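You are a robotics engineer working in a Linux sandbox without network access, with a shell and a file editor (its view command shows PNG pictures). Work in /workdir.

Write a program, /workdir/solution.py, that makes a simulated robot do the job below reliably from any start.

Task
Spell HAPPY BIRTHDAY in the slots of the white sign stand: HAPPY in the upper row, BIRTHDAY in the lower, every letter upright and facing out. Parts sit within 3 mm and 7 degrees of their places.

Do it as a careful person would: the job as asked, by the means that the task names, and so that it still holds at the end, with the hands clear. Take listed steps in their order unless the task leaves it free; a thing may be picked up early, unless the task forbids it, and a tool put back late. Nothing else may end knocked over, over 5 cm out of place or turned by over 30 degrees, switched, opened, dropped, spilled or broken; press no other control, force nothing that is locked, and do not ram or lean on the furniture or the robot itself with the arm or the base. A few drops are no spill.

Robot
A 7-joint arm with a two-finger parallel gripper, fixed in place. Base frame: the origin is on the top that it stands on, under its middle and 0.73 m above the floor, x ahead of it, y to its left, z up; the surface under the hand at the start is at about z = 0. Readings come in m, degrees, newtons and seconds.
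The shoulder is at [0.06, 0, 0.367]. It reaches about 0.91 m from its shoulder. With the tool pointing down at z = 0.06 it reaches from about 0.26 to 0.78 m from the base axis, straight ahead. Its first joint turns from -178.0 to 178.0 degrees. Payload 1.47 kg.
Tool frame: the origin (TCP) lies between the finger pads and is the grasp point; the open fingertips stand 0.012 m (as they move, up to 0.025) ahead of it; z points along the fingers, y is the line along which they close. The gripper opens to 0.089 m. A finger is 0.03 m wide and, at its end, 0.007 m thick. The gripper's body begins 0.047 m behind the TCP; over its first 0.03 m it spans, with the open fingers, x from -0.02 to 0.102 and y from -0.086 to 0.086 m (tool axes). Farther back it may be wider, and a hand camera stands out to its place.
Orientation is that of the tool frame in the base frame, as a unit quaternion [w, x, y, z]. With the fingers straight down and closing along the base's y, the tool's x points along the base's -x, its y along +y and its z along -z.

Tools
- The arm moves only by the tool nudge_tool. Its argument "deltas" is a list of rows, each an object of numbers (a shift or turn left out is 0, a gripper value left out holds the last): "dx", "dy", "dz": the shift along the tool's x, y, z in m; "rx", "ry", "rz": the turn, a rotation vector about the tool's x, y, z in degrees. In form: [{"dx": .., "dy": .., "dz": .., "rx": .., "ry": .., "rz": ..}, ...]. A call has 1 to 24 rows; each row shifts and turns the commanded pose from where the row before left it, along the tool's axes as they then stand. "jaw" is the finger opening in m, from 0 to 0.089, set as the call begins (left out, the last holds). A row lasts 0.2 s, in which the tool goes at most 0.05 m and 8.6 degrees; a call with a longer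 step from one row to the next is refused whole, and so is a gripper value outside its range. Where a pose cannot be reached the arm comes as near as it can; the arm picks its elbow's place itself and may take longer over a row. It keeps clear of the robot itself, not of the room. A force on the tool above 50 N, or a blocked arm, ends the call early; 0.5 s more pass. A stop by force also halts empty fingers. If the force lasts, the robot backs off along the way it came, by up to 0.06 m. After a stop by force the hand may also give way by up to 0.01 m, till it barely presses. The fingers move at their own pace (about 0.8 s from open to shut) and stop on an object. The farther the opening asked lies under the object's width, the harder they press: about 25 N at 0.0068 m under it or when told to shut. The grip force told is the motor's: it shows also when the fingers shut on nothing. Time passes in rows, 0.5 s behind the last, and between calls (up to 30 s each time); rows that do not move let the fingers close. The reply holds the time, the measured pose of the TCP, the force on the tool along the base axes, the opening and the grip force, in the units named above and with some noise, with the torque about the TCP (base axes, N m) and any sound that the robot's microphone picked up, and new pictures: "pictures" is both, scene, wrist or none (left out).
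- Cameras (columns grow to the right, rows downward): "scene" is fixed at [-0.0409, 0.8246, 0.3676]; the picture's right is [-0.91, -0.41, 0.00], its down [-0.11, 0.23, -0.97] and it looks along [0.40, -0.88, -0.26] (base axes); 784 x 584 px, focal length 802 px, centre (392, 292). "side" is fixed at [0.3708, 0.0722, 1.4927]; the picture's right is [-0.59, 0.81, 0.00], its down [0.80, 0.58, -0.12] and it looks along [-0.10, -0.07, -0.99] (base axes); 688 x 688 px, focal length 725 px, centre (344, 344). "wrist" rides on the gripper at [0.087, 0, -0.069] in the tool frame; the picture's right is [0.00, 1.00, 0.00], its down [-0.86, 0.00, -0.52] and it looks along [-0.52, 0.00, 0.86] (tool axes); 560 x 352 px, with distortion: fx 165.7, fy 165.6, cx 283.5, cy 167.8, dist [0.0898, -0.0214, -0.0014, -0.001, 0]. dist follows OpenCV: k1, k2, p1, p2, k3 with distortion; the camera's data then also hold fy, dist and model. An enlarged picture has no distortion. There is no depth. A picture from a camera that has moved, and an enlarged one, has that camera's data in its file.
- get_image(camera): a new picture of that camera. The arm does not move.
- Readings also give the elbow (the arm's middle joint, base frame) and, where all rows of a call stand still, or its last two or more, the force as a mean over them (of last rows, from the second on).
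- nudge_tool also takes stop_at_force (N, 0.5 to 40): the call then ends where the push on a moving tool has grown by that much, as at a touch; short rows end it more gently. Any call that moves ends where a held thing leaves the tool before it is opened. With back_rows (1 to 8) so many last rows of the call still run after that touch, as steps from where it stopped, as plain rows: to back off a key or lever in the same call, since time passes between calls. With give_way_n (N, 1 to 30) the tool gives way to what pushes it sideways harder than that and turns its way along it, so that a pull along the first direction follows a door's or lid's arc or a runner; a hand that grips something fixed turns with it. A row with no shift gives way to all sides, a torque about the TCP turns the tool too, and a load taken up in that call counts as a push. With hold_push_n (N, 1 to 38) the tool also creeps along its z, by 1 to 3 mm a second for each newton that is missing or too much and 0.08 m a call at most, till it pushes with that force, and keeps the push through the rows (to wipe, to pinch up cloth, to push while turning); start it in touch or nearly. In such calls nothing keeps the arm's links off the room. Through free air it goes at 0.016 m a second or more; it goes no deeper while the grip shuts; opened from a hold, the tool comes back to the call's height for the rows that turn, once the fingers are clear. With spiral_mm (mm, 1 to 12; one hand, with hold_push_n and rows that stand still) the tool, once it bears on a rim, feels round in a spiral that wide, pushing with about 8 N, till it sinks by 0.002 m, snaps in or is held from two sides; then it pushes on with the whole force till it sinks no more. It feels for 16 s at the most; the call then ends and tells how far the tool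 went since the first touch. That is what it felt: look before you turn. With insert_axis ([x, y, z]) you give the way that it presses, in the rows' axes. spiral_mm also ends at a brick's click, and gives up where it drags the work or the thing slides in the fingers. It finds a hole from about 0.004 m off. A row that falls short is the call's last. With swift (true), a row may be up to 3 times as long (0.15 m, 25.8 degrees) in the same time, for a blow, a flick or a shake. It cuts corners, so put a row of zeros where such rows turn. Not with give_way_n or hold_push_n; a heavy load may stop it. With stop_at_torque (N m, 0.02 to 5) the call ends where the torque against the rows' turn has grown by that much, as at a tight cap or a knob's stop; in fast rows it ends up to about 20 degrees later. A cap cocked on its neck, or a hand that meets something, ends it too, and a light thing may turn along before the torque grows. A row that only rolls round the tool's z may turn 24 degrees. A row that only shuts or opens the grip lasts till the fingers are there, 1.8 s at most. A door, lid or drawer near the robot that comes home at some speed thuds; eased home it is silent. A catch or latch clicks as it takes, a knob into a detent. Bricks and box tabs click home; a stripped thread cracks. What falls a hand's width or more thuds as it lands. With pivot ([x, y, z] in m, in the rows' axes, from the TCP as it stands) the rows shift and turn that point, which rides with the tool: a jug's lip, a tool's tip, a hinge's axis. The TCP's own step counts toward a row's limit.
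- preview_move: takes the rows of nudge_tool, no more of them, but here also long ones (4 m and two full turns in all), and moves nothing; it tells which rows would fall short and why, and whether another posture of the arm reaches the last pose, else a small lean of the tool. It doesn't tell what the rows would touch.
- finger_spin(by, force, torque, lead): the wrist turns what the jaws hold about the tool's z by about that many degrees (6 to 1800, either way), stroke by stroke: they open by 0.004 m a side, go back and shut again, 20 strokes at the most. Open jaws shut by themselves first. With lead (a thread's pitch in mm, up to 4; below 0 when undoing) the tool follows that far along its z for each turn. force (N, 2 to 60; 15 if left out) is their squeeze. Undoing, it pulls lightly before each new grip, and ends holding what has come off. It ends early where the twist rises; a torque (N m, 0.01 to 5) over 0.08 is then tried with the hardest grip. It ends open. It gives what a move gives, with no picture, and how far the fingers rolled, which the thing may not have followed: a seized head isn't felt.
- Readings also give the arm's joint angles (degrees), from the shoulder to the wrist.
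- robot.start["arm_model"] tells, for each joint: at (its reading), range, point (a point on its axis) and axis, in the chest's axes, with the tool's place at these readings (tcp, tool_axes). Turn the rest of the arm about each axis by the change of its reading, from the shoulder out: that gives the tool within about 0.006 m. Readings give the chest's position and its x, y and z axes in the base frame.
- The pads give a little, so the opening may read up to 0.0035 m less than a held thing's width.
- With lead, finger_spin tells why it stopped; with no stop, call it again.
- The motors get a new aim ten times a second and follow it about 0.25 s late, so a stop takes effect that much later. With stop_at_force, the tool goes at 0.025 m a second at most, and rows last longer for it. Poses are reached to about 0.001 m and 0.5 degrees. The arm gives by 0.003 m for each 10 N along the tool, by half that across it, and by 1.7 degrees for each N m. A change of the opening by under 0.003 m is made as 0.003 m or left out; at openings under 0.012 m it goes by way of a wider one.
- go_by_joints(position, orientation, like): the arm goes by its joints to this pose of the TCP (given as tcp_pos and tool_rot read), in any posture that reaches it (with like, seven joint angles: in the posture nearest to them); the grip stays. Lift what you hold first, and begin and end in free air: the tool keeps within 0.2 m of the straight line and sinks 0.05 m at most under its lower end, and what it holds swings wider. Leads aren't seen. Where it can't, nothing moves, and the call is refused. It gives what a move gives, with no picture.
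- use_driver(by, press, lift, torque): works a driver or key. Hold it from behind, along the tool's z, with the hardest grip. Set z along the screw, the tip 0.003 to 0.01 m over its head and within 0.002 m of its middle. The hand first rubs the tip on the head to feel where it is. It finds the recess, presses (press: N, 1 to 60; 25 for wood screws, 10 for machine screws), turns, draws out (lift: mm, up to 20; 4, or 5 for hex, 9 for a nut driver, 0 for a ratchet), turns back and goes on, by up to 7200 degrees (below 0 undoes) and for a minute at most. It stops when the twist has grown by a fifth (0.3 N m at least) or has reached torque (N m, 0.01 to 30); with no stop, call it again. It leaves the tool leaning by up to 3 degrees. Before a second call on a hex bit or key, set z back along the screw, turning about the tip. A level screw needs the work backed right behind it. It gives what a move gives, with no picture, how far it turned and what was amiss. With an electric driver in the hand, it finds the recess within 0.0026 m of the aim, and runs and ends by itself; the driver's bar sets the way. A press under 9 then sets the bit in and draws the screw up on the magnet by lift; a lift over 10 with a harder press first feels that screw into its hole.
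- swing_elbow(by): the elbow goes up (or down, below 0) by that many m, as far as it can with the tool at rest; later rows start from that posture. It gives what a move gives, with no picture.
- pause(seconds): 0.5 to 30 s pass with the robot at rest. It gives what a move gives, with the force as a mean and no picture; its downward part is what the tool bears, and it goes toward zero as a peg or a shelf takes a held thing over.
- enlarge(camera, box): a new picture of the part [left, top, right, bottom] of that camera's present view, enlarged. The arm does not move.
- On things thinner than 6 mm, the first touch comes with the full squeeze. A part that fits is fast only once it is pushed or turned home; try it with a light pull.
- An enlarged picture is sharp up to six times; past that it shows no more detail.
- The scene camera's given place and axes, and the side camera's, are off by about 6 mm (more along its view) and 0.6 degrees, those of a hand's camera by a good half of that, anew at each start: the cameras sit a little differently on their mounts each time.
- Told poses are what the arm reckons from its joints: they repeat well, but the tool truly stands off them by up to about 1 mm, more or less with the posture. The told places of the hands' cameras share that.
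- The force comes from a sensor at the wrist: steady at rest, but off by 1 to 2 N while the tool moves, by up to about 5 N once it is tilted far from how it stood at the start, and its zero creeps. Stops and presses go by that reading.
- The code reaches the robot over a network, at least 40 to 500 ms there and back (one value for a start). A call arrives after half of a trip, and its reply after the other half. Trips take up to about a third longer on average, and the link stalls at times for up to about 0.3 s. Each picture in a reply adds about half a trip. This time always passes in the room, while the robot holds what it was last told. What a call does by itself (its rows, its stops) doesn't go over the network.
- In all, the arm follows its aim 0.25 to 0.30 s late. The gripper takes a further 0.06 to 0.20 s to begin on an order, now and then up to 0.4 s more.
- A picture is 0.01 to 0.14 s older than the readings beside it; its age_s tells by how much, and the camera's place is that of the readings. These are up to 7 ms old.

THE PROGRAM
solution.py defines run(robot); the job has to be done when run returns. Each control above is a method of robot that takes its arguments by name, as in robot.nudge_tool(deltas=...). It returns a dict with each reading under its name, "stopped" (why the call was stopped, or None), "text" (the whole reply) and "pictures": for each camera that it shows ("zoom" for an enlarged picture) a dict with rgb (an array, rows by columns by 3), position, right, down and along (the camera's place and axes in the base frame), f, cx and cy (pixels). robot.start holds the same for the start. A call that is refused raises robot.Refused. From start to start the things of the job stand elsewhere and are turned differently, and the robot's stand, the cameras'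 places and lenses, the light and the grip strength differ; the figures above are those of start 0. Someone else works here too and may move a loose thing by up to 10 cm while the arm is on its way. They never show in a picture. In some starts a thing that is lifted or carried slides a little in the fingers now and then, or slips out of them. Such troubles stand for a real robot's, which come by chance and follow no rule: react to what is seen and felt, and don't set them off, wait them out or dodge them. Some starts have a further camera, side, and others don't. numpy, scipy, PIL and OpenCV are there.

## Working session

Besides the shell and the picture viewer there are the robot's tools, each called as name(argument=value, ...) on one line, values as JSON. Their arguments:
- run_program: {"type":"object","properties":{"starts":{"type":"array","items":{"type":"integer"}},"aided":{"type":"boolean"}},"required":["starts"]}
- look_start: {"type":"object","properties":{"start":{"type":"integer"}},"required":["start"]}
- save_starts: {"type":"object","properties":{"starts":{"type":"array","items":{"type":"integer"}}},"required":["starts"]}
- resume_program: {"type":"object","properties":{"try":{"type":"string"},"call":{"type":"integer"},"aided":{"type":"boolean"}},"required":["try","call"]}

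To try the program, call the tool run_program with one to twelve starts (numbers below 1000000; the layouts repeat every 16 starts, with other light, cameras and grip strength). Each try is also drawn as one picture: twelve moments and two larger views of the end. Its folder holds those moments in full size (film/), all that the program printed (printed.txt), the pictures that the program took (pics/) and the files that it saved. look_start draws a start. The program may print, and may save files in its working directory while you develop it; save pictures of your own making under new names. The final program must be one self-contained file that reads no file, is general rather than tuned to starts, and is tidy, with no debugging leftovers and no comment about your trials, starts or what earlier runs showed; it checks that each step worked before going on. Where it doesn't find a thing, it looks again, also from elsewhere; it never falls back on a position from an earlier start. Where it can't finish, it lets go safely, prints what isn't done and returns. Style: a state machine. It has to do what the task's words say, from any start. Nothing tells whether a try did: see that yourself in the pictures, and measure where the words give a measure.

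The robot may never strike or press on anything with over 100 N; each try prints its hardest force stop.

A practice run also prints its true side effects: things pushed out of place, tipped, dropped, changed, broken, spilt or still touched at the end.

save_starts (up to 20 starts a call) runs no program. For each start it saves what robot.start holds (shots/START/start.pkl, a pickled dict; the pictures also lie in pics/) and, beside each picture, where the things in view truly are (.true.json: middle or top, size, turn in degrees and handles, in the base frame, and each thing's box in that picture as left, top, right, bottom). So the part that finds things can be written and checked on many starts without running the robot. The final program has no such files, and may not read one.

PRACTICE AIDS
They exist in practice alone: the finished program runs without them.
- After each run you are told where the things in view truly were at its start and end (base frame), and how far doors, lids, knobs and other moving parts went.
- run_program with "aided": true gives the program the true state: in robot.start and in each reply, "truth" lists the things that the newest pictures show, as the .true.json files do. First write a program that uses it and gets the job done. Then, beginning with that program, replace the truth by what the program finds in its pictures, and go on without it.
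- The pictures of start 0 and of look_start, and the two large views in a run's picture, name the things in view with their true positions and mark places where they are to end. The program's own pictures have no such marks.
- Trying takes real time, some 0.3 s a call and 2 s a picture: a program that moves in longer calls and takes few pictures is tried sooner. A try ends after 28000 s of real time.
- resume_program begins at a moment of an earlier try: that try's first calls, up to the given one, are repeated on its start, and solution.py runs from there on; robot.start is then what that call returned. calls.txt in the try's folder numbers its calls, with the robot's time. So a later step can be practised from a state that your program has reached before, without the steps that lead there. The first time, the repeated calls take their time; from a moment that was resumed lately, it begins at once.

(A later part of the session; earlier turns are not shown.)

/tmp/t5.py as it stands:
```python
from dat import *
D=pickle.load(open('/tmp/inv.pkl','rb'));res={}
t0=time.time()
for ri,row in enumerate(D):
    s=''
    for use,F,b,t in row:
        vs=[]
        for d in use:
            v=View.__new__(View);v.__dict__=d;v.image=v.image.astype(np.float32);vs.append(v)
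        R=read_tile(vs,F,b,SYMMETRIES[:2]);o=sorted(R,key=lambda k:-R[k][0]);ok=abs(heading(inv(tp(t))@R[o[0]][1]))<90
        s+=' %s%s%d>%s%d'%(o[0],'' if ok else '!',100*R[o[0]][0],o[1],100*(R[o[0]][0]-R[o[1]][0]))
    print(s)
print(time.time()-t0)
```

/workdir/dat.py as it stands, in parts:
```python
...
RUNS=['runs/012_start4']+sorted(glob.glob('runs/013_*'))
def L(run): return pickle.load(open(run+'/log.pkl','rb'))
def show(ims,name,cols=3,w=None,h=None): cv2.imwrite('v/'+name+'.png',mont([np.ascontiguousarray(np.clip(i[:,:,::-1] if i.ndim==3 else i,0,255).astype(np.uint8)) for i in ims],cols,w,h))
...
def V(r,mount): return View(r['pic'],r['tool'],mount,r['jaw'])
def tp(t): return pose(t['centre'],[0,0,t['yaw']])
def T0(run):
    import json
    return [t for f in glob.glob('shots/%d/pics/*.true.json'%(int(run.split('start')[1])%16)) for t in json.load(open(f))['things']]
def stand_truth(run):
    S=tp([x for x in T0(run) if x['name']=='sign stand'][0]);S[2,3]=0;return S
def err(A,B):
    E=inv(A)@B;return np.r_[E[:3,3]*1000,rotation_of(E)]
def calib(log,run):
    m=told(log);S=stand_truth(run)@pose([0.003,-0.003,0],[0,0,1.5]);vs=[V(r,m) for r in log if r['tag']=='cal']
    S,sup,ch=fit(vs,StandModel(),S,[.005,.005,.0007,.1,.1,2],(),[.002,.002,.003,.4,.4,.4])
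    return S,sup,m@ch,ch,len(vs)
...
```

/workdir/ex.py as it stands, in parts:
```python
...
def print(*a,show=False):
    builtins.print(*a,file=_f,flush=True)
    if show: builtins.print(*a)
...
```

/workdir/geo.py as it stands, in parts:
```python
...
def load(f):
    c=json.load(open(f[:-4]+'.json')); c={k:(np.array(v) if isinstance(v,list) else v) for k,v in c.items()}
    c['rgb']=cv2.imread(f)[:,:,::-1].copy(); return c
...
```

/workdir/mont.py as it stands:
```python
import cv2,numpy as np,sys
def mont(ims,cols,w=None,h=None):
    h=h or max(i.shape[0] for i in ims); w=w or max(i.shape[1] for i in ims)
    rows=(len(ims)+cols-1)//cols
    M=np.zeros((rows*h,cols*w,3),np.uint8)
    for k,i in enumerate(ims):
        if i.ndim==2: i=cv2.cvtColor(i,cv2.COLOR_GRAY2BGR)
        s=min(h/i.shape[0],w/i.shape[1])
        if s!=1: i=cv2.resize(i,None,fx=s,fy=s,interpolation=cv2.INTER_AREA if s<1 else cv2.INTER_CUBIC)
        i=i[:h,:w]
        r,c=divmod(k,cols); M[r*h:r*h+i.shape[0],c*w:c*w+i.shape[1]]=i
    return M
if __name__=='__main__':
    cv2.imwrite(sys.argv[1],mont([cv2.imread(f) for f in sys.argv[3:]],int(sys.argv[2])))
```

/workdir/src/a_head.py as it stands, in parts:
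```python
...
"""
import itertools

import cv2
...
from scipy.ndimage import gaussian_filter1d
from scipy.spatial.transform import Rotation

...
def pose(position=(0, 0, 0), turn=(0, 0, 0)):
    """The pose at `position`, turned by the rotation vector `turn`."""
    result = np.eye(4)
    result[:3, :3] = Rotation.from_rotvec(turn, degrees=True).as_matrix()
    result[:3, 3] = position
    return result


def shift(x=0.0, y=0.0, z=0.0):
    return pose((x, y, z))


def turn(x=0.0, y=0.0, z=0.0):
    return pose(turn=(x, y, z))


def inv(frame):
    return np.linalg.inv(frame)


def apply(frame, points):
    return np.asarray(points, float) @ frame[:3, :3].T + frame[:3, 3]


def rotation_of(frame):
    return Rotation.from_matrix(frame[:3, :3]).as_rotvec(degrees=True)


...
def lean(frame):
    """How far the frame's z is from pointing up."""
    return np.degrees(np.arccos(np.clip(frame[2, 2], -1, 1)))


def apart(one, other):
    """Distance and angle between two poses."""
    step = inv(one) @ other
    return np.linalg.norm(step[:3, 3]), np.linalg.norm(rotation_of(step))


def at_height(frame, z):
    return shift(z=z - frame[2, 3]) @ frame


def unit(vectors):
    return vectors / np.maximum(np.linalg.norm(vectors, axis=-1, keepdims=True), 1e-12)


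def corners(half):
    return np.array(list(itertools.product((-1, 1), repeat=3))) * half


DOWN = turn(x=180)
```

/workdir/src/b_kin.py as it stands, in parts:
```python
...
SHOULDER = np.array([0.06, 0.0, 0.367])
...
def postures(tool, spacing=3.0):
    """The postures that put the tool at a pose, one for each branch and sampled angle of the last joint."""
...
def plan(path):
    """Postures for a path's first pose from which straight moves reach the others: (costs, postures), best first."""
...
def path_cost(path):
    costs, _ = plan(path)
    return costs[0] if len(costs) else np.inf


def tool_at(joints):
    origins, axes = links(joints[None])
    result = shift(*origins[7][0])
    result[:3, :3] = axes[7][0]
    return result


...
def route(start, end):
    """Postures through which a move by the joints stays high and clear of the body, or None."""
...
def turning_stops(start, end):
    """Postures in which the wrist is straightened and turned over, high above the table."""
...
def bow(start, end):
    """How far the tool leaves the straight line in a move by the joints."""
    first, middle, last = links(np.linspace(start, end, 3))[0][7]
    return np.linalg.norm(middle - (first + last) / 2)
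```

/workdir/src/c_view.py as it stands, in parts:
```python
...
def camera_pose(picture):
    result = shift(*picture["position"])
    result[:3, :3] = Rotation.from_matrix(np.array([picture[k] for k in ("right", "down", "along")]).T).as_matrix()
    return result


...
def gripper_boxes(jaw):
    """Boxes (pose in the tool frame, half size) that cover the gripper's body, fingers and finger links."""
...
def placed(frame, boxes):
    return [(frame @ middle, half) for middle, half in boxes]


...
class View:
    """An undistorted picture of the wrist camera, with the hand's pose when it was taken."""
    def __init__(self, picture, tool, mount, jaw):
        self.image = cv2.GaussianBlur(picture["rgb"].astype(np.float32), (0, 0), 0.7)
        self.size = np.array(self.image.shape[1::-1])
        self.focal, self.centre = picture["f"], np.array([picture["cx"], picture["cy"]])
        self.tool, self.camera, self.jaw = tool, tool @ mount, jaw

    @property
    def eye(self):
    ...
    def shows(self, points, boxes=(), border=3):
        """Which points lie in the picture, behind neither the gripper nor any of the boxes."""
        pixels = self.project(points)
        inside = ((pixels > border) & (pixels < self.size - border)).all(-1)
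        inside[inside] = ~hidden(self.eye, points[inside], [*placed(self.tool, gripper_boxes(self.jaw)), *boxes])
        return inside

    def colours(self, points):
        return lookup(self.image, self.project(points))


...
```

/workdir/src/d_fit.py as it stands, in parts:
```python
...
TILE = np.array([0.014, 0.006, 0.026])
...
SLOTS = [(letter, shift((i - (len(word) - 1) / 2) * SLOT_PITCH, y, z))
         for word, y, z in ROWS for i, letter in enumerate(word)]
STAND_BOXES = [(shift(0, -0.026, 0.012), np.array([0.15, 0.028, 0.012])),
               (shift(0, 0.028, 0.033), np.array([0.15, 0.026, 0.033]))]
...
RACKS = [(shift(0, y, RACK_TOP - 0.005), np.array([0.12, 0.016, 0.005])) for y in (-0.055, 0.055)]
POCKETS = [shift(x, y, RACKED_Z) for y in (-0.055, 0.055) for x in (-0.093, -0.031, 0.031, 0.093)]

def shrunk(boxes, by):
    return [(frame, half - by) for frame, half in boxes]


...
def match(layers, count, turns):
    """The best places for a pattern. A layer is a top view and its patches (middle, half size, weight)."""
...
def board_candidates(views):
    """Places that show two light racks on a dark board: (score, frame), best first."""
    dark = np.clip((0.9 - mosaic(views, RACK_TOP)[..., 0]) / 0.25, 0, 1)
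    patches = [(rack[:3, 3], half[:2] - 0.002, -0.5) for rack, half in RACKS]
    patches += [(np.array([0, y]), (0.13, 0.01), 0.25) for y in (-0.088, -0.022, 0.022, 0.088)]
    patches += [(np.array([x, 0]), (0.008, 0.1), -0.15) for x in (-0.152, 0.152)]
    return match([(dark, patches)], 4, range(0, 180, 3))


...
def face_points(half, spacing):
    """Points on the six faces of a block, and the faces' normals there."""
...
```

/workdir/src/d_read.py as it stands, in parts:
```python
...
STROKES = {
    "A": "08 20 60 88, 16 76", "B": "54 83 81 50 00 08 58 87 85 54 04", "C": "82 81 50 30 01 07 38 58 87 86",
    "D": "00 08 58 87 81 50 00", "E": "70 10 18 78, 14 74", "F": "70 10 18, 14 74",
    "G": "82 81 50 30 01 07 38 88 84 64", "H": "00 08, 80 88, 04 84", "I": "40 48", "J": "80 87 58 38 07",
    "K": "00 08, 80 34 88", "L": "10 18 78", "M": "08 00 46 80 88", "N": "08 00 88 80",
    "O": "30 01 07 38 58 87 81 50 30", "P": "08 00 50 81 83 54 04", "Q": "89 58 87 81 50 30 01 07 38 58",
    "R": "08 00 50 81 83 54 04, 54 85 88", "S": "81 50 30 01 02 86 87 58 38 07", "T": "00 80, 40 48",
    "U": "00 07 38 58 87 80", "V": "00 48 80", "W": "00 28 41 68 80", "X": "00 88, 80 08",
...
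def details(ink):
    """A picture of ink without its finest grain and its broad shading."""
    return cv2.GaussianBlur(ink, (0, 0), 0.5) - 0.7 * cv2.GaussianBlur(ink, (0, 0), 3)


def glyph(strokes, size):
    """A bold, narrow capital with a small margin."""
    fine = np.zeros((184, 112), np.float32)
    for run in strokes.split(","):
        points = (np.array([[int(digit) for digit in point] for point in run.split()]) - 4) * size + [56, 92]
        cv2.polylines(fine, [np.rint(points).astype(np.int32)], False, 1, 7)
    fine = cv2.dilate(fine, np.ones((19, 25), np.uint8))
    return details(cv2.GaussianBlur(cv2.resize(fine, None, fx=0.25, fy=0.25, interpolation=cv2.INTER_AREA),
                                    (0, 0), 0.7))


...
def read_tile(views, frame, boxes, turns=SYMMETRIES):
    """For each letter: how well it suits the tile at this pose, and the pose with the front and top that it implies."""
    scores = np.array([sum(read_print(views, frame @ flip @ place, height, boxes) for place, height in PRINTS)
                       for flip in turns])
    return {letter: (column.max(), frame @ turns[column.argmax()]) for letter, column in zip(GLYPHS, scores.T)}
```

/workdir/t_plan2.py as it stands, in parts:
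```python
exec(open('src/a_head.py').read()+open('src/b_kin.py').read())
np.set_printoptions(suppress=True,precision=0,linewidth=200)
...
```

View /workdir/v/a.png

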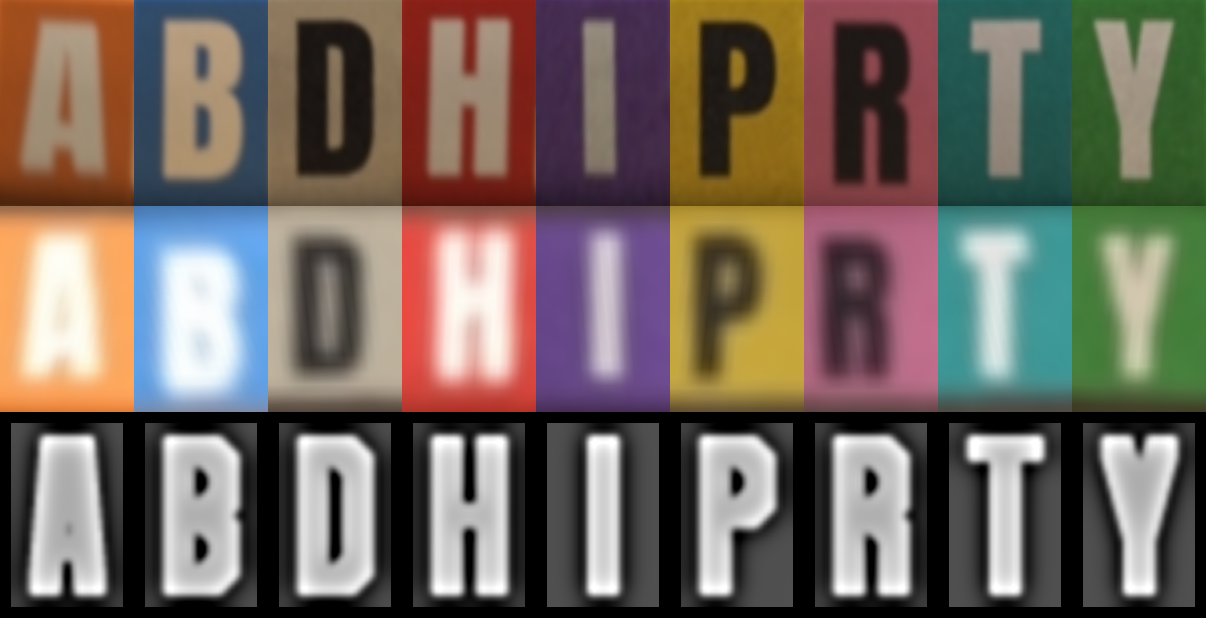

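```bash
cd /workdir && cat > /tmp/t7.py <<'EOF'
from dat import *
import dat
D=pickle.load(open('/tmp/inv.pkl','rb'));items=[]
for ri,row in enumerate(D):
    for use,F,b,t in row:
        vs=[]
        for d in use:
            v=View.__new__(View);v.__dict__=dict(d);v.image=v.image.astype(np.float32);vs.append(v)
        R=read_tile(vs,F,b,SYMMETRIES[:2]);o=max(R,key=lambda k:R[k][0])
        if R[o][0]<.25 or o=='L': continue
        fr=R[o][1]@PRINTS[0][0];height=PRINTS[0][1]
        down, across = np.meshgrid(np.arange(-25.5, 26), np.arange(-16.5, 17), indexing="ij")
        points = apply(fr, np.stack([across, down, 0 * down], -1) * height / GLYPH_HEIGHT)
        v=max(vs,key=lambda v:-unit(apply(inv(fr),v.eye))[2]*v.focal/np.linalg.norm(v.eye-fr[:3,3])*(v.shows(points[5:-5:3,5:-5:3],b).mean()>.9))
        if -unit(apply(inv(fr),v.eye))[2]<.3: continue
        p=v.colours(points);g=np.median(np.concatenate([p[6:-6, :4], p[6:-6, -4:]], 1), axis=(0, 1));items.append((o,np.linalg.norm(p-g,axis=-1).astype(np.float32)))
pickle.dump(items,open('/tmp/ink.pkl','wb'));print(len(items))
EOF
python3 - < /tmp/t7.py; cat > /tmp/t8.py <<'EOF'
from dat import *
items=pickle.load(open('/tmp/ink.pkl','rb'))
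def run(ST,line,ky,kx,sy,sxs,k,s,blur):
    det=lambda i:cv2.GaussianBlur(i,(0,0),.5)-k*cv2.GaussianBlur(i,(0,0),s)
    def gl(st,size):
        fine=np.zeros((184,112),np.float32)
        for r in st.split(','):
            pts=(np.array([[int(d) for d in p] for p in r.split()])-4)*size+[56,92];cv2.polylines(fine,[np.rint(pts).astype(np.int32)],False,1,line)
        fine=cv2.dilate(fine,np.ones((ky,kx),np.uint8));return det(cv2.GaussianBlur(cv2.resize(fine,None,fx=.25,fy=.25,interpolation=cv2.INTER_AREA),(0,0),blur))
    G={l:[gl(st,z) for z in([(9,13)] if l in'MW' else [(sx,sy) for sx in sxs])] for l,st in ST.items()};M={}
    for o,ink in items:
        d=det(ink);a={l:max(cv2.matchTemplate(d,g,cv2.TM_CCOEFF_NORMED).max() for g in gs) for l,gs in G.items()};r=max((l for l in a if l!=o),key=a.get);M.setdefault(o,[]).append((a[o],a[o]-a[r],r))
    print((line,ky,kx,sy,sxs,k,s,blur),' '.join('%s%d/%d%s'%(o,100*np.median([m[0] for m in M[o]]),1000*min(M[o],key=lambda m:m[1])[1],min(M[o],key=lambda m:m[1])[2]) for o in 'ABDHIPRTY'))
    return G
run(STROKES,7,19,25,16.7,(5.4,6.1),.7,3,.7)
S2=dict(STROKES,A="08 30 50 88, 16 76",B="64 83 81 60 00 08 68 87 85 64 04",D="00 08 68 87 81 60 00",P="08 00 60 81 83 64 04",R="08 00 60 81 83 64 04, 64 85 88",Y="00 45 80, 45 48")
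for ST in(STROKES,S2):
    for line,ky,kx in((7,23,25),(15,15,17),(21,9,11)):
        for k,s in((.7,3),(1,2.2)): run(ST,line,ky,kx,16.3,(5.4,6.1),k,s,.7)
EOF
python3 - < /tmp/t8.py
```

```text
132
(7, 19, 25, 16.7, (5.4, 6.1), 0.7, 3, 0.7) A89/85O B91/5D D93/22O H94/46R I94/96L P91/89F R90/5H T95/152I Y91/88V
(7, 23, 25, 16.3, (5.4, 6.1), 0.7, 3, 0.7) A89/78O B90/-1D D91/20O H94/57R I94/106L P90/77F R89/-5H T96/165I Y91/91V
(7, 23, 25, 16.3, (5.4, 6.1), 1, 2.2, 0.7) A80/70Q B82/-6D D86/32O H91/55U I88/114L P81/48F R82/-18H T92/208I Y81/182V
(15, 15, 17, 16.3, (5.4, 6.1), 0.7, 3, 0.7) A89/90O B91/8D D93/30O H94/53R I94/108L P92/90F R90/5H T96/171I Y92/75V
(15, 15, 17, 16.3, (5.4, 6.1), 1, 2.2, 0.7) A82/93Q B84/2D D88/46O H91/60U I89/124L P84/65F R85/-3H T93/221I Y84/152V
(21, 9, 11, 16.3, (5.4, 6.1), 0.7, 3, 0.7) A90/102O B91/12D D93/32O H94/54R I95/109L P93/96F R91/12H T96/175I Y93/65V
(21, 9, 11, 16.3, (5.4, 6.1), 1, 2.2, 0.7) A82/117O B85/10D D89/49O H90/68U I90/126L P86/77F R85/6H T93/229I Y86/136V
(7, 23, 25, 16.3, (5.4, 6.1), 0.7, 3, 0.7) A84/22Q B91/6D D92/22O H94/43R I94/106L P91/85F R90/10H T96/165I Y91/91V
(7, 23, 25, 16.3, (5.4, 6.1), 1, 2.2, 0.7) A71/-19Q B84/0D D86/34O H91/55U I88/114L P83/60F R84/6H T92/208I Y81/182V
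(15, 15, 17, 16.3, (5.4, 6.1), 0.7, 3, 0.7) A83/15Q B93/12D D93/26O H94/43R I94/108L P92/97F R91/19H T96/171I Y92/75V
(15, 15, 17, 16.3, (5.4, 6.1), 1, 2.2, 0.7) A69/-35Q B86/9D D88/39O H91/58R I89/124L P85/74B R86/19H T93/221I Y84/152V
(21, 9, 11, 16.3, (5.4, 6.1), 0.7, 3, 0.7) A82/0R B93/16D D94/32O H94/43R I95/109L P93/110F R92/27H T96/175I Y93/65V
(21, 9, 11, 16.3, (5.4, 6.1), 1, 2.2, 0.7) A68/-38D B88/18D D90/48O H90/59R I90/126L P87/81B R87/31H T93/229I Y86/136V
```

```bash
cd /workdir && cat > /tmp/t9.py <<'EOF'
from dat import *
items=pickle.load(open('/tmp/ink.pkl','rb'))
det=lambda i:cv2.GaussianBlur(i,(0,0),.5)-.85*cv2.GaussianBlur(i,(0,0),2.5)
def gl(st,size,line=23,ky=7,kx=9):
    fine=np.zeros((184,112),np.float32)
    for r in st.split(','):
        pts=(np.array([[int(d) for d in p] for p in r.split()])-4)*size+[56,92];cv2.polylines(fine,[np.rint(pts).astype(np.int32)],False,1,line)
    fine=cv2.dilate(fine,np.ones((ky,kx),np.uint8));return det(cv2.GaussianBlur(cv2.resize(fine,None,fx=.25,fy=.25,interpolation=cv2.INTER_AREA),(0,0),.7))
DI={}
for o,i in items: DI.setdefault(o,[]).append(det(i))
def sc(o,st): 
    G=[gl(st,(sx,16.3)) for sx in(5.4,6.1)];return np.array([max(cv2.matchTemplate(d,g,cv2.TM_CCOEFF_NORMED).max() for g in G) for d in DI[o][:8]])
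S=dict(STROKES)
for o in 'ABDPRYH':
    st=S[o];b=sc(o,st).mean()
    for it in range(3):
        for tok in list(dict.fromkeys(st.replace(',',' ').split())):
            for dx,dy in((1,0),(-1,0),(2,0),(-2,0),(0,1),(0,-1)):
                x,y=int(tok[0])+dx,int(tok[1])+dy
                if not(0<=x<=8 and 0<=y<=8) or tok not in st: continue
                s2=st.replace(tok,'%d%d'%(x,y));v=sc(o,s2).mean()
                if v>b+.002: st,b=s2,v;break
    print(o,S[o],'->',st,round(b,3));S[o]=st
G={l:[gl(st,z) for z in([(9,13)] if l in'MW' else [(sx,16.3) for sx in(5.4,6.1)])] for l,st in S.items()};M={}
for o,ink in items:
    d=det(ink);a={l:max(cv2.matchTemplate(d,g,cv2.TM_CCOEFF_NORMED).max() for g in gs) for l,gs in G.items()};r=max((l for l in a if l!=o),key=a.get);M.setdefault(o,[]).append((a[o],a[o]-a[r],r))
print(' '.join('%s%d/%d%s'%(o,100*np.median([m[0] for m in M[o]]),1000*min(M[o],key=lambda m:m[1])[1],min(M[o],key=lambda m:m[1])[2]) for o in 'ABDHIPRTY'))
EOF
python3 - < /tmp/t9.py
```

```text
A 08 20 60 88, 16 76 -> 08 10 60 88, 17 76 0.886
B 54 83 81 50 00 08 58 87 85 54 04 -> 64 82 81 60 00 08 68 87 85 64 04 0.919
D 00 08 58 87 81 50 00 -> 00 08 58 87 81 60 00 0.928
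P 08 00 50 81 83 54 04 -> 08 00 60 81 83 64 04 0.918
R 08 00 50 81 83 54 04, 54 85 88 -> 08 00 60 81 83 64 04, 64 85 88 0.901
Y 00 45 80, 45 48 -> 00 45 80, 45 48 0.91
H 00 08, 80 88, 04 84 -> 00 08, 80 88, 03 84 0.928
A89/73O B92/23D D92/43O H93/63R I93/119L P91/110F R90/15H T95/202I Y90/84V
```

```bash
cd /workdir && python3 - <<'EOF'
import re
s=open('src/d_read.py').read()
s=s.replace('''"A": "08 20 60 88, 16 76", "B": "54 83 81 50 00 08 58 87 85 54 04", "C": "82 81 50 30 01 07 38 58 87 86",
    "D": "00 08 58 87 81 50 00",''','''"A": "08 20 60 88, 16 76", "B": "64 82 81 60 00 08 68 87 85 64 04", "C": "82 81 60 20 01 07 28 68 87 86",
    "D": "00 08 68 87 81 60 00",''')
s=s.replace('"82 81 50 30 01 07 38 88 84 64"','"82 81 60 20 01 07 28 88 84 64"').replace('"30 01 07 38 58 87 81 50 30"','"20 01 07 28 68 87 81 60 20"').replace('"08 00 50 81 83 54 04"','"08 00 60 81 83 64 04"').replace('"08 00 50 81 83 54 04, 54 85 88"','"08 00 60 81 83 64 04, 64 85 88"')
s=s.replace('- 0.7 * cv2.GaussianBlur(ink, (0, 0), 3)','- 0.85 * cv2.GaussianBlur(ink, (0, 0), 2.5)').replace('False, 1, 7)','False, 1, 23)').replace('np.ones((19, 25), np.uint8)','np.ones((7, 9), np.uint8)').replace('16.7','16.3')
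open('src/d_read.py','w').write(s)
EOF
python3 - < /tmp/t5.py; python3 - <<'EOF'
from dat import *
import json
for k in(0,10):
  seen=set()
  for t in T0('start%d'%k):
    if t['name'] not in seen: seen.add(t['name']);print({a:b for a,b in t.items() if a!='box'})
EOF
```

```text
 H43>R4 R32>H3 Y49>V18 P30>F10 A26>R12 N32>H5 L27>I1 T55>I24 B47>D3 D51>O4 P52>F16 W24>N36 A32>R15 H41>R6 E48>F5 Y30>V7
 H54>R8 R48>B6 Y56>V16 P31>F12 A32>R12 N40>H7 I45>L13 T55>Y25 B52>D3 D51>O3 P53>F15 W24>N35 A33>R13 H40>N6 E40>F6 Y35>V7
 B52>D3 D46>O0 P50>F16 W28>N32 A34>O15 H41>N6 E38>F5 Y36>V6 H53>R7 R51>H7 Y55>V12 P30>F11 A29>O12 N41>H7 I46>T21 T56>I24
 H51>R9 R49>B5 Y51>V18 P36>F11 A29>R12 N36>H4 I38>L12 T57>I24 P!-6>Y0 D48>O4 P49>F16 K!-6>L0 A29>R12 Z!-9>M2 E38>F4 Y36>V10
 H49>R8 R45>B6 Y54>V16 P30>F10 A31>O13 N30>H2 I41>T21 T57>I24 B52>D4 D51>O1 P52>F14 W26>N30 A34>O15 H41>R5 E38>F4 Y37>V10
 H49>R6 R49>B6 Y52>V12 P31>F9 A34>R14 N42>H4 I44>L16 T57>I25 B50>D3 D51>O2 P51>F14 W27>N32 A35>R15 H43>R6 E40>F5 Y37>V8
 B52>D4 D51>O2 P45>F14 W25>N29 A31>O13 H43>R6 E38>F5 Y34>V6
 H53>R8 R48>B6 Y56>V19 P34>F11 A32>R14 N41>H5 I44>L11 T54>I24 B49>D3 D53>O4 P51>F17 W24>N35 A34>R15 H41>R6 E38>F5 Y34>V10
 H50>R7 R50>B6 Y58>V16 P32>F11 A31>R12 N39>H5 I42>L12 T58>I25 B50>D5 D51>O1 P51>F14 W28>N33 A35>R16 H42>R6 E39>F1 Y33>V6
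8.61558222770691
{'name': 'sign stand', 'centre': [0.365, -0.072, 0.033], 'size': [0.3, 0.108, 0.066], 'yaw': 56.0, 'tilt': 0, 'foot_top_z': [0.0, 0.066]}
{'name': 'letter tile', 'centre': [0.28, -0.416, 0.035], 'size': [0.028, 0.012, 0.052], 'yaw': -92.0, 'tilt': 0, 'foot_top_z': [0.009, 0.061]}
{'name': 'favour jar lid', 'centre': [0.565, 0.0, 0.081], 'size': [0.071, 0.071, 0.014], 'yaw': 90.0, 'tilt': 0, 'foot_top_z': [0.074, 0.088]}
{'name': 'favour jar', 'centre': [0.565, 0.0, 0.043], 'size': [0.072, 0.071, 0.085], 'yaw': 90.0, 'tilt': 0, 'foot_top_z': [0.0, 0.085]}
{'name': 'sign stand', 'centre': [0.261, -0.3, 0.033], 'size': [0.3, 0.108, 0.066], 'yaw': -28.0, 'tilt': 0, 'foot_top_z': [0.0, 0.066]}
{'name': 'letter tile', 'centre': [0.282, -0.625, 0.035], 'size': [0.028, 0.012, 0.052], 'yaw': -113.0, 'tilt': 0, 'foot_top_z': [0.009, 0.061]}
{'name': 'spare letter', 'centre': [0.306, -0.568, 0.035], 'size': [0.028, 0.012, 0.052], 'yaw': -113.0, 'tilt': 0, 'foot_top_z': [0.009, 0.061]}
```

```bash
cd /workdir && cat > /tmp/t10.py <<'EOF'
from dat import *
ims=[]
for run in [RUNS[i] for i in(1,3,6,8)]:
    log=L(run);S,sup,m,ch,n=calib(log,run);vs=[V(r,m) for r in log if r['tag']=='survey'];bv=[V(r,m) for r in log if r['tag']=='boardall']
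    c2=board_candidates(vs+bv)[:2]
    for sc,B in board_candidates(vs)[:2]:
        B2=min(c2,key=lambda c:np.linalg.norm(c[1][:3,3]-B[:3,3]))[1];print(run,err(B,B2))
        X,Y=np.meshgrid(np.arange(-.19,.19,.0012),np.arange(.22,-.22,-.0012));P=apply(B,np.stack([X,Y,0*X+.009],-1))
        v=min(vs,key=lambda v:np.linalg.norm(v.eye-B[:3,3]));ims.append(v.colours(P))
show(ims,'a',4)
EOF
python3 - < /tmp/t10.py
```

```text
runs/013_start0 [-2.5  2.5  0.   0.   0.   0. ]
runs/013_start0 [0. 0. 0. 0. 0. 3.]
runs/013_start10 [-0.26 -2.49  0.    0.    0.    3.  ]
runs/013_start10 [-8.79  1.98  0.    0.    0.    0.  ]
runs/013_start5 [-2.47 -0.39  0.    0.    0.   -0.  ]
runs/013_start5 [0. 0. 0. 0. 0. 0.]
runs/013_start7 [0.  2.5 0.  0.  0.  0. ]
runs/013_start7 [ 253.53 -273.64    0.      0.      0.      0.  ]
```

View /workdir/v/a.png

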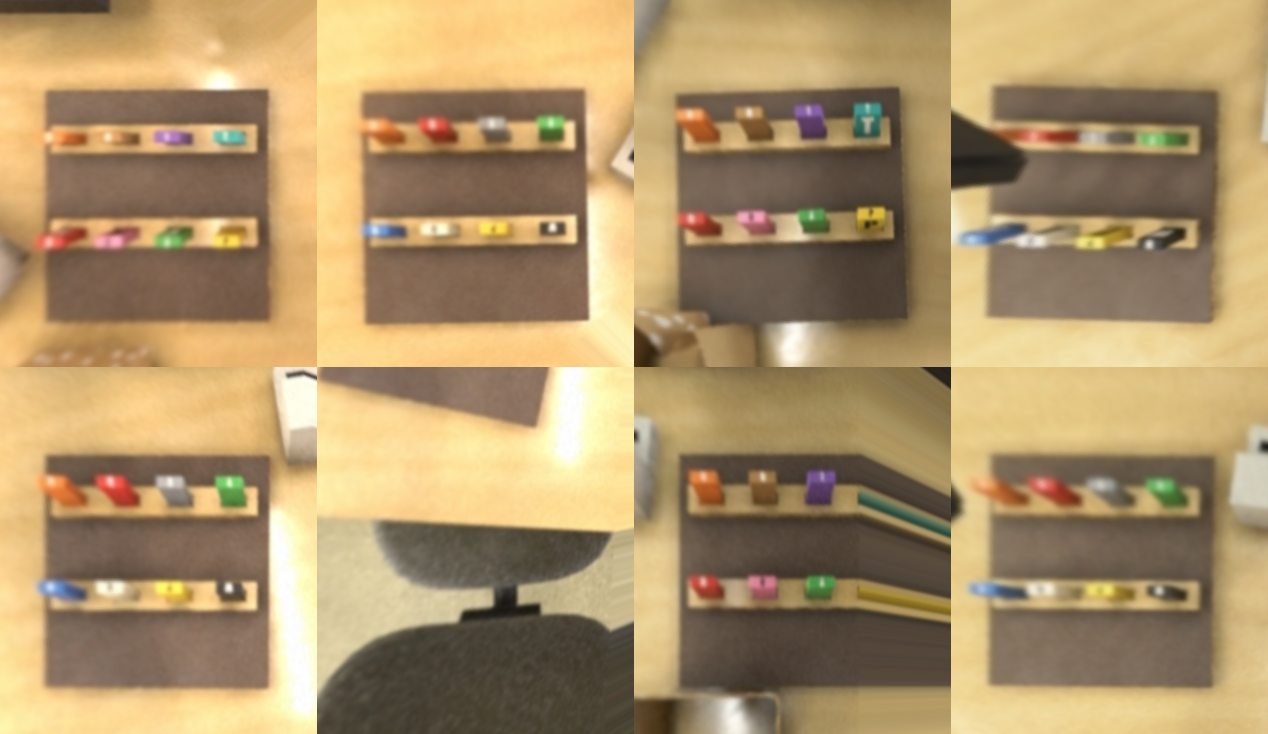

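```bash
cd /workdir && python3 - <<'EOF'
s=open('src/a_head.py').read()
s=s.replace("import itertools\n","import enum\nimport itertools\n").replace("from scipy.spatial","from scipy.optimize import linear_sum_assignment\nfrom scipy.spatial")
s=s.replace('''def corners(half):''','''def overlay(points, onto):
    """The level shift and turn that lays points best on others."""
    one, other = (each[:, 0] + 1j * each[:, 1] for each in (points, onto))
    angle = np.angle(np.vdot(one - one.mean(), other - other.mean()), deg=True)
    return shift(*onto.mean(0)) @ turn(z=angle) @ shift(*-points.mean(0))


def corners(half):''')
open('src/a_head.py','w').write(s)
s=open('src/d_fit.py').read()
s=s.replace('''POCKETS =''','''MAT = (shift(0, -0.0265, 0.003), np.array([0.134, 0.1385, 0.003]))
POCKETS =''')
s=s.replace('''    patches += [(np.array([0, y]), (0.13, 0.01), 0.25) for y in (-0.088, -0.022, 0.022, 0.088)]
''','''    patches += [(np.array([0, y]), (0.13, 0.01), 0.22) for y in (-0.14, -0.088, -0.022, 0.022, 0.088)]
    patches += [(np.array([0, 0.135]), (0.13, 0.01), -0.1)]
''').replace("match([(dark, patches)], 4, range(0, 180, 3))","match([(dark, patches)], 4, range(0, 360, 2))")
open('src/d_fit.py','w').write(s)
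s=open('src/c_view.py').read()
s=s.replace('''        self.tool, self.camera, self.jaw = tool, tool @ mount, jaw

''','''        self.tool, self.mount, self.jaw = tool, mount, jaw

    @property
    def camera(self):
        return self.tool @ self.mount

''')
open('src/c_view.py','w').write(s)
EOF
cat > src/e_arm.py <<'EOF'


# ---------------------------------------------------------------- moving

TRAVEL_Z = 0.19
SQUEEZE = 0.008


class Setback(Exception):
    """A step did not work out."""


class Dropped(Exception):
    """The tile has left the fingers."""


class Arm:
    """Keeps track of the arm's state and turns poses into calls."""

    def __init__(self, robot):
        self.robot = robot
        self.shut_to = None
        self.note(robot.start)
        self.aim = self.tool
        self.lens = robot.start["pictures"]["wrist"]
        self.mount = inv(self.tool) @ camera_pose(self.lens)

    def note(self, reply):
        self.tool = shift(*reply["tcp_pos"])
        self.tool[:3, :3] = Rotation.from_quat(np.roll(reply["tool_rot"], -1)).as_matrix()
        self.joints = np.array(reply["joint angles"], float)
        self.jaw, self.stopped = reply["grip_width"], reply.get("stopped")
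        if self.holding and self.jaw < self.shut_to + 0.002:
            self.shut_to, self.aim = None, self.tool
            raise Dropped

    @property
    def holding(self):
        return self.shut_to is not None

    def arrived(self, target):
        """Whether the last move ended at its target; if not, the next one starts from where the tool is."""
        distance, angle = apart(self.tool, target)
        reached = not self.stopped and distance < 0.002 and angle < 1.5
        self.aim = target if reached else self.tool
        return reached

    def rows(self, targets, step):
        rows, now = [], self.aim
        for target in targets:
            distance, angle = apart(now, target)
            count = int(np.ceil(max(distance / step, angle / min(8.0, 400 * step), 1)))
            travel, spin = (target[:3, 3] - now[:3, 3]) / count, rotation_of(inv(now) @ target) / count
            for _ in range(count):
                along = now[:3, :3].T @ travel
                rows.append(dict(zip(("dx", "dy", "dz", "rx", "ry", "rz"), map(float, [*along, *spin]))))
                now = now @ pose(along, spin)
        return rows

    def line(self, *targets, step=0.02, **options):
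        """Move straight through the poses; tell whether the last one was reached."""
        rows = self.rows(targets, step)
        for first in range(0, len(rows), 24):
            self.note(self.robot.nudge_tool(deltas=rows[first:first + 24], **options))
            if self.stopped:
                break
        return self.arrived(targets[-1])

    def open(self, jaw):
        self.shut_to = None
        self.line(self.aim, jaw=float(jaw))

    def grab(self, width):
        """Shut the fingers; tell whether they hold something of about this width."""
        self.line(self.aim, jaw=float(width - SQUEEZE))
        if -0.0055 < self.jaw - width < 0.002:
            self.shut_to = width - SQUEEZE
        return self.holding

    def jump(self, target, like, splits=4):
        """Go by the joints to a pose; a way that is refused or swings wide is taken in halves."""
        if splits == 0 or bow(self.joints, like) < 0.14:
            quaternion = np.roll(Rotation.from_matrix(target[:3, :3]).as_quat(), 1)
            try:
                self.note(self.robot.go_by_joints(position=target[:3, 3].tolist(), orientation=quaternion.tolist(),
                                                  like=like.tolist()))
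                return self.arrived(target)
            except self.robot.Refused:
                if splits == 0:
                    return False
        middle = (self.joints + like) / 2
        return self.jump(tool_at(middle), middle, splits - 1) and self.jump(target, like, splits - 1)

    def travel(self, target, like):
        """Go by the joints to a pose, in the given posture; tell whether it was reached."""
        stops = [self.joints, *turning_stops(self.joints, like), like]
        legs = [route(start, end) for start, end in zip(stops, stops[1:])]
        if any(leg is None for leg in legs):
            return False
        way = [joints for leg in legs for joints in leg]
        return all(self.jump(tool_at(joints), joints) for joints in way[:-1]) and self.jump(target, like)

    def visit(self, paths, like=None):
        """Travel to the first pose of whichever path suits the arm best, and return that path or None."""
        options = []
        for rank, path in enumerate(paths):
            costs, starts = plan(path)
            costs = costs + 4 * rank + 0.06 * np.abs(starts - (self.joints if like is None else like)).max(1)
            options += [(costs[i], starts[i], path) for i in np.argsort(costs)[:12:4]]
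            if any(option[0] < 45 + 4 * rank for option in options):
                break
        for _, joints, path in sorted(options, key=lambda option: option[0])[:6]:
            if self.travel(path[0], joints):
                return path
        return None

    def look(self, points=None):
        """A view from the wrist camera, enlarged to hold the given points."""
        size = np.array(self.lens["rgb"].shape[1::-1])
        box = np.array([[0, 0], size], float)
        if points is not None:
            local = apply(inv(self.tool @ self.mount), points)
            flat = local[:, :2] / np.maximum(local[:, 2:], 0.01)
            square = np.minimum((flat ** 2).sum(1, keepdims=True), 3)
            k1, k2 = self.lens["dist"][:2]
            pixels = flat * (1 + k1 * square + k2 * square ** 2) * self.lens["f"] + [self.lens["cx"], self.lens["cy"]]
            box = np.array([np.clip(pixels.min(0), 0, size - 40), np.clip(pixels.max(0), 40, size)])
        picture = self.robot.enlarge(camera="wrist", box=box.ravel().tolist())["pictures"]["zoom"]
        return View(picture, self.tool, self.mount, self.jaw)
EOF
cat > src/f_plan.py <<'EOF'


# ---------------------------------------------------------------- where to put the hand

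CAMERA_BOX = (shift(0.07, 0, -0.08), np.array([0.033, 0.045, 0.033]))
PICK_JAW, RELEASE_JAW = 0.034, 0.024
PICK_RISE, PLACE_RISE = 0.051, 0.072


def hand_points(jaw):
    """Points all over the hand, in the tool frame."""
    return np.concatenate([apply(frame, np.r_[face_points(half, min(half.min(), 0.009))[0], corners(half)])
                           for frame, half in [*shrunk(gripper_boxes(jaw), 0.002), CAMERA_BOX]])


def clearance(points, boxes):
    """How far the points keep from the table and the boxes; below 0 where one lies inside."""
    return min([points[:, 2].min()] + [(np.abs(apply(inv(frame), points)) - half).max(1).min()
                                       for frame, half in boxes])


def vantages(target, azimuth, distance, height, tilts=(0,), swings=(0, 25, -25)):
    """Paths of one pose each, from which the camera looks at a place from the given side."""
    camera = target @ turn(z=azimuth) @ shift(distance)
    return [[camera @ turn(z=swing) @ shift(-0.087, 0, height) @ DOWN @ turn(y=-tilt)]
            for tilt in tilts for swing in swings]


def approaches(tool, rise):
    """Paths (entry, hover, tool) from the travelling height to a pose. `rise` leads from that pose to the hover."""
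    hover = shift(*rise) @ tool
    outward = unit(hover[:2, 3] - SHOULDER[:2])
    return [[shift(*outward * offset) @ at_height(hover, max(TRAVEL_Z, hover[2, 3])), hover, tool]
            for offset in (0, -0.04, 0.06, -0.08, -0.14)]


def least_cost(paths):
    best = np.inf
    for path in paths:
        best = min(best, path_cost(path))
        if best < 40:
            break
    return best


def top_grips():
    """Tool poses in a tile's frame that take it by its faces from above: (drawback, pose), the best first."""
    grips = [(3 * abs(tilt) + 8000 * abs(aside) + 10000 * higher,
              shift(aside, 0, 0.014 + higher) @ turn(z=side) @ DOWN @ turn(y=tilt) @ shift(z=-0.01))
             for tilt in (0, 8, -8, 16, -16, 24, -24, 32, -32) for side in (0, 180)
             for aside in (0, 0.004, -0.004) for higher in (0, 0.007)]
    return sorted(grips, key=lambda grip: grip[0])


def best_grip(start, end, boxes):
    """The top grip that suits best for taking a tile from one pose to another among the boxes, or None."""
    picking, releasing = hand_points(PICK_JAW), hand_points(RELEASE_JAW)
    best, lowest, tried = None, 700, []
    for drawback, grip in top_grips():
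        if drawback + 45 > lowest:
            break
        if (any(apart(grip, other)[1] < 1 for other in tried) or clearance(apply(start @ grip, picking), boxes) < 0.002
                or clearance(apply(end @ grip, releasing), boxes) < 0.002):
            continue
        tried.append(grip)
        cost = drawback + least_cost(approaches(start @ grip, start[:3, 2] * PICK_RISE))
        if cost < lowest:
            cost += least_cost(approaches(end @ grip, end[:3, 2] * PLACE_RISE))
        if cost < lowest:
            best, lowest = grip, cost
    return best
EOF
cat > /tmp/t11.py <<'EOF'
from dat import *
for f in('src/e_arm.py','src/f_plan.py'): exec(open(f).read())
print(len(hand_points(.03)))
for k in range(16):
    T=T0('start%d'%k);S=stand_truth('start%d'%k);tiles=[]
    import json
    for f in sorted(glob.glob('shots/%d/pics/*.true.json'%k)):
        tt=[t for t in json.load(open(f))['things'] if t['name']=='letter tile']
        if len(tt)>len(tiles): tiles=tt
    if len(tiles)<13: print(k,'only',len(tiles));continue
    t0=time.time();out=[]
    for j,i in enumerate([5,6,7,8,9,10,11,12,0,1,2,3,4]):
        boxes=placed(S,STAND_BOXES)+[(S@SLOTS[a][1]@shift(z=.014),TILE) for a in range(j)]+[(tp(t),TILE) for t in tiles if t is not tiles[i]]
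        a,b=tp(tiles[i]),S@SLOTS[j][1]@shift(z=.014);g=best_grip(a,b,boxes)
        if g is None: out.append('NONE')
        else: out.append('%d/%d/%d'%(round(180-lean(g)),least_cost(approaches(a@g,a[:3,2]*PICK_RISE)),least_cost(approaches(b@g,b[:3,2]*PLACE_RISE))))
    print(k,round(time.time()-t0),' '.join(out),flush=True)
EOF
timeout 570 python3 - < /tmp/t11.py
```

```text
1774
0 3 0/3/6 0/5/6 0/5/6 0/4/5 0/5/5 0/3/5 0/3/5 0/4/4 0/4/7 0/8/7 0/4/7 0/3/6 0/5/6
1 4 0/4/6 0/3/6 0/3/6 0/3/5 0/3/5 0/5/5 0/6/4 0/2/4 0/7/4 0/3/4 8/5/31 0/5/4 0/42/4
2 11 8/4/84 0/7/82 8/17/16 0/6/13 0/5/7 0/3/6 0/3/5 0/5/5 0/3/82 0/24/69 0/4/8 0/3/6 0/4/5
3 9 8/6/50 0/8/76 0/6/38 0/6/24 0/6/7 0/3/6 0/3/6 0/5/5 0/3/7 0/71/6 0/5/6 0/3/5 0/4/5
4 19 8/7/60 8/14/59 0/6/84 0/6/83 0/6/73 0/3/29 0/3/7 0/5/6 8/4/40 8/51/23 0/5/26 0/3/7 0/4/6
5 4 0/5/7 0/6/5 0/2/5 0/8/6 0/3/6 0/5/7 0/12/17 8/5/52 0/12/4 0/3/4 16/7/9 0/5/6 0/8/6
6 3 0/3/8 0/5/9 0/5/11 0/4/10 0/5/8 0/3/8 0/3/7 0/4/7 0/4/6 0/8/6 0/4/6 0/3/6 0/5/5
7 8 8/4/52 0/8/82 0/5/60 0/7/27 0/5/7 0/2/6 0/2/5 0/5/5 0/3/8 0/43/7 0/5/6 0/3/5 0/3/5
8 6 0/5/21 0/4/14 0/2/8 8/9/9 0/3/7 0/5/8 8/36/13 0/3/85 0/12/4 0/3/5 16/7/20 0/5/6 0/12/7
9 3 0/2/5 0/6/5 0/5/4 0/5/4 0/5/4 0/3/4 0/3/3 0/4/3 0/3/5 0/9/5 0/4/4 0/3/4 0/4/4
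10 3 NONE 0/9/6 0/5/6 0/8/5 0/5/4 8/26/11 0/3/4 0/5/3 0/2/7 0/7/6 0/5/5 0/3/4 0/3/4
11 5 0/5/4 0/6/5 0/2/5 0/8/6 0/3/7 0/5/8 0/7/51 8/5/53 0/8/4 0/3/5 16/7/8 0/5/6 0/8/7
12 10 8/5/51 8/50/22 0/6/36 0/8/7 0/7/7 0/3/6 0/2/5 0/6/5 0/3/6 8/55/10 0/5/5 0/3/5 0/4/4
13 18 8/5/54 8/11/54 8/12/54 0/5/83 8/22/26 0/3/26 0/3/8 0/5/7 8/4/44 8/51/18 0/4/18 0/3/7 0/5/6
14 5 8/6/17 0/14/6 0/6/6 0/7/5 0/6/5 0/2/5 0/2/5 0/5/4 0/3/8 0/68/7 0/5/6 0/3/6 0/3/5
15 3 0/4/4 0/4/5 0/3/5 0/3/5 0/4/6 0/4/6 0/4/7 0/3/7 0/5/6 0/5/6 0/3/7 0/5/8 0/8/13
```

```bash
cd /workdir && cat > /tmp/t12.py <<'EOF'
from dat import *
for f in('src/e_arm.py','src/f_plan.py'): exec(open(f).read())
import json
tiles=[]
for f in sorted(glob.glob('shots/10/pics/*.true.json')):
    tt=[t for t in json.load(open(f))['things'] if t['name']=='letter tile']
    if len(tt)>len(tiles): tiles=tt
print([t['centre'][:2] for t in tiles]);a=tp(tiles[5]);boxes=[(tp(t),TILE) for t in tiles if t is not tiles[5]];S=stand_truth('start10');b=S@SLOTS[0][1]@shift(z=.014);print(b[:3,3])
for d,g in top_grips():
    if abs(g[0,3]+0.01*g[0,2])<1e-6 and g[2,3]<.025:
        print(int(d),round(clearance(apply(a@g,hand_points(.034)),boxes),3),[len(postures(shift(z=z)@a@g)) for z in(0,.025,.051)],[round(min(999,path_cost(p))) for p in approaches(a@g,a[:3,2]*PICK_RISE)],round(clearance(apply(b@g,hand_points(.024)),placed(S,STAND_BOXES)),3),least_cost(approaches(b@g,b[:3,2]*PLACE_RISE)))
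EOF
python3 - < /tmp/t12.py
```

```text
[[0.282, -0.625], [0.324, -0.112], [0.408, 0.087], [0.407, -0.611], [0.33, -0.511], [0.359, -0.725], [0.307, 0.011], [0.424, -0.036], [0.299, 0.073], [0.433, -0.097], [0.383, -0.668], [0.258, -0.682], [0.416, 0.026]]
[ 0.14 -0.27  0.04]
0 0.033 [0, 0, 0] [999, 999, 999, 999, 999] -0.003 7.627706998799087
0 0.033 [0, 0, 0] [999, 999, 999, 999, 999] -0.003 7.627706998798928
24 0.027 [0, 0, 0] [999, 999, 999, 999, 999] -0.003 38.04361764537616
24 0.031 [0, 0, 0] [999, 999, 999, 999, 999] -0.003 12.88315541126396
24 0.031 [0, 0, 0] [999, 999, 999, 999, 999] -0.003 12.883155411263896
24 0.027 [0, 0, 0] [999, 999, 999, 999, 999] -0.003 38.04361764537603
48 0.024 [0, 0, 0] [999, 999, 999, 999, 999] -0.003 55.49877948333172
48 0.03 [0, 0, 0] [999, 999, 999, 999, 999] -0.003 15.259086501382724
48 0.03 [0, 0, 0] [999, 999, 999, 999, 999] -0.003 12.402532476439212
48 0.016 [0, 0, 0] [999, 999, 999, 999, 999] -0.003 55.498779483331845
72 0.02 [0, 27, 39] [999, 999, 999, 999, 999] -0.003 47.01838397323891
72 0.029 [0, 0, 0] [999, 999, 999, 999, 999] -0.003 18.819682586041832
72 0.029 [0, 0, 0] [999, 999, 999, 999, 999] -0.004 13.872769369040807
72 0.0 [0, 27, 39] [999, 999, 999, 999, 999] -0.003 73.25641434322904
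96 0.016 [36, 40, 44] [16, 19, 999, 23, 24] -0.003 40.47860002591989
96 0.028 [0, 0, 0] [999, 999, 999, 999, 999] -0.003 18.68506370814933
96 0.028 [0, 0, 0] [999, 999, 999, 999, 999] -0.012 18.68506370814915
96 -0.002 [36, 40, 44] [16, 19, 999, 23, 24] -0.003 94.03368961144082
```

```bash
cd /workdir && ls runs/013_start0 runs/013_start0/film | head -40; ls runs; cat start0/pics/000_scene.json | head -40
```

```text
runs/013_start0:
calls.txt
film
film.png
log.pkl
log.txt
pics
printed.txt
solution.py

runs/013_start0/film:
00_0s.png
01_27s.png
02_52s.png
03_83s.png
04_106s.png
05_137s.png
06_176s.png
07_231s.png
08_289s.png
09_360s.png
10_447s.png
11_545s.png
002_start4
003_start4
004_start4
005_start4
006_start4
007_start4
008_start4
009_start4
010_start4
011_start4
012_start4
013_start0
013_start1
013_start10
013_start2
013_start3
013_start5
013_start6
013_start7
014_start6
{"position": [-0.0409, 0.8246, 0.3676], "right": [-0.9116, -0.4112, 0.0], "down": [-0.1055, 0.234, -0.9665], "along": [0.3974, -0.881, -0.2567], "f": 802.3, "cx": 392.0, "cy": 292.0, "age_s": 0.054}
```

View /workdir/start0/pics/000_scene.png

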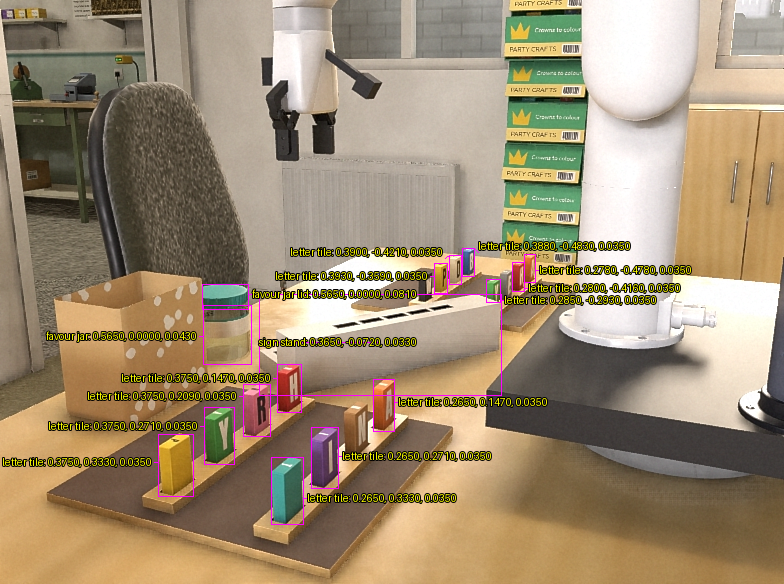

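```bash
cd /workdir && python3 mont.py v/a.png 4 runs/013_start0/film/{04,05,06,07,08,09,10,11}*.png && python3 -c "
import cv2;a=cv2.imread('v/a.png');print(a.shape);cv2.imwrite('v/a.png',cv2.resize(a,None,fx=1400/a.shape[1],fy=1400/a.shape[1],interpolation=cv2.INTER_AREA))"; ls runs/013_start0/pics | grep -v zoom | head; ls runs/013_start*/pics | grep scene.png | wc -l
```

```text
(800, 2560, 3)
000_scene.json
000_scene.png
000_side.json
000_side.png
000_wrist.json
000_wrist.png
040_side.json
040_side.png
080_side.json
080_side.png
8
```

View /workdir/v/a.png

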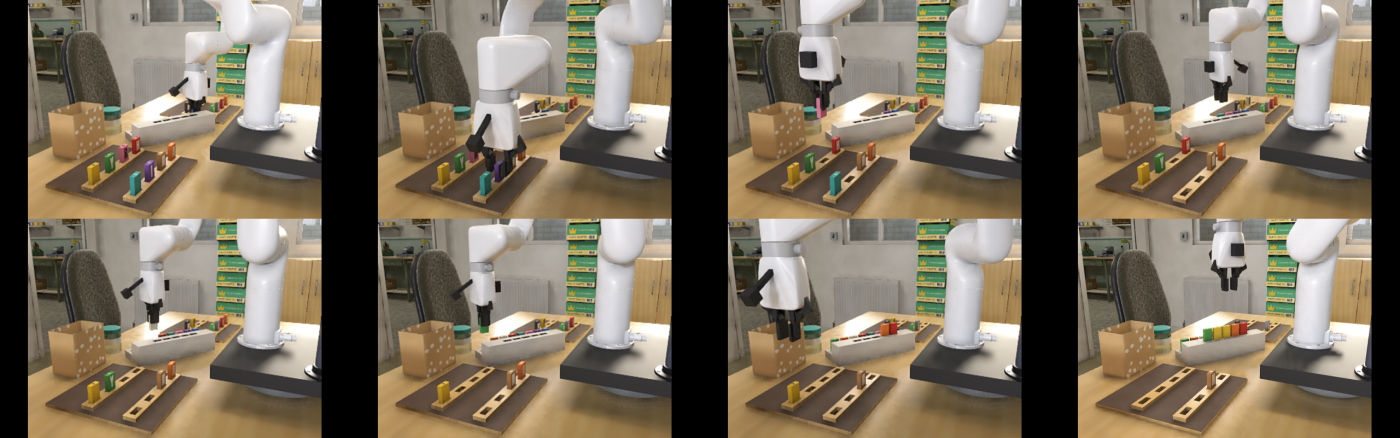

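```bash
cd /workdir && python3 -c "
import cv2,glob,numpy as np
f=sorted(glob.glob('runs/013_start0/film/*.png'))
a=cv2.imread(f[11])[0:150,300:420];b=cv2.imread(f[6])[60:210,140:260];c=cv2.imread(f[8])[80:230,200:320]
cv2.imwrite('v/a.png',cv2.resize(np.concatenate([a,b,c],1),None,fx=4,fy=4,interpolation=cv2.INTER_CUBIC))"
```

```text
(no output)
```

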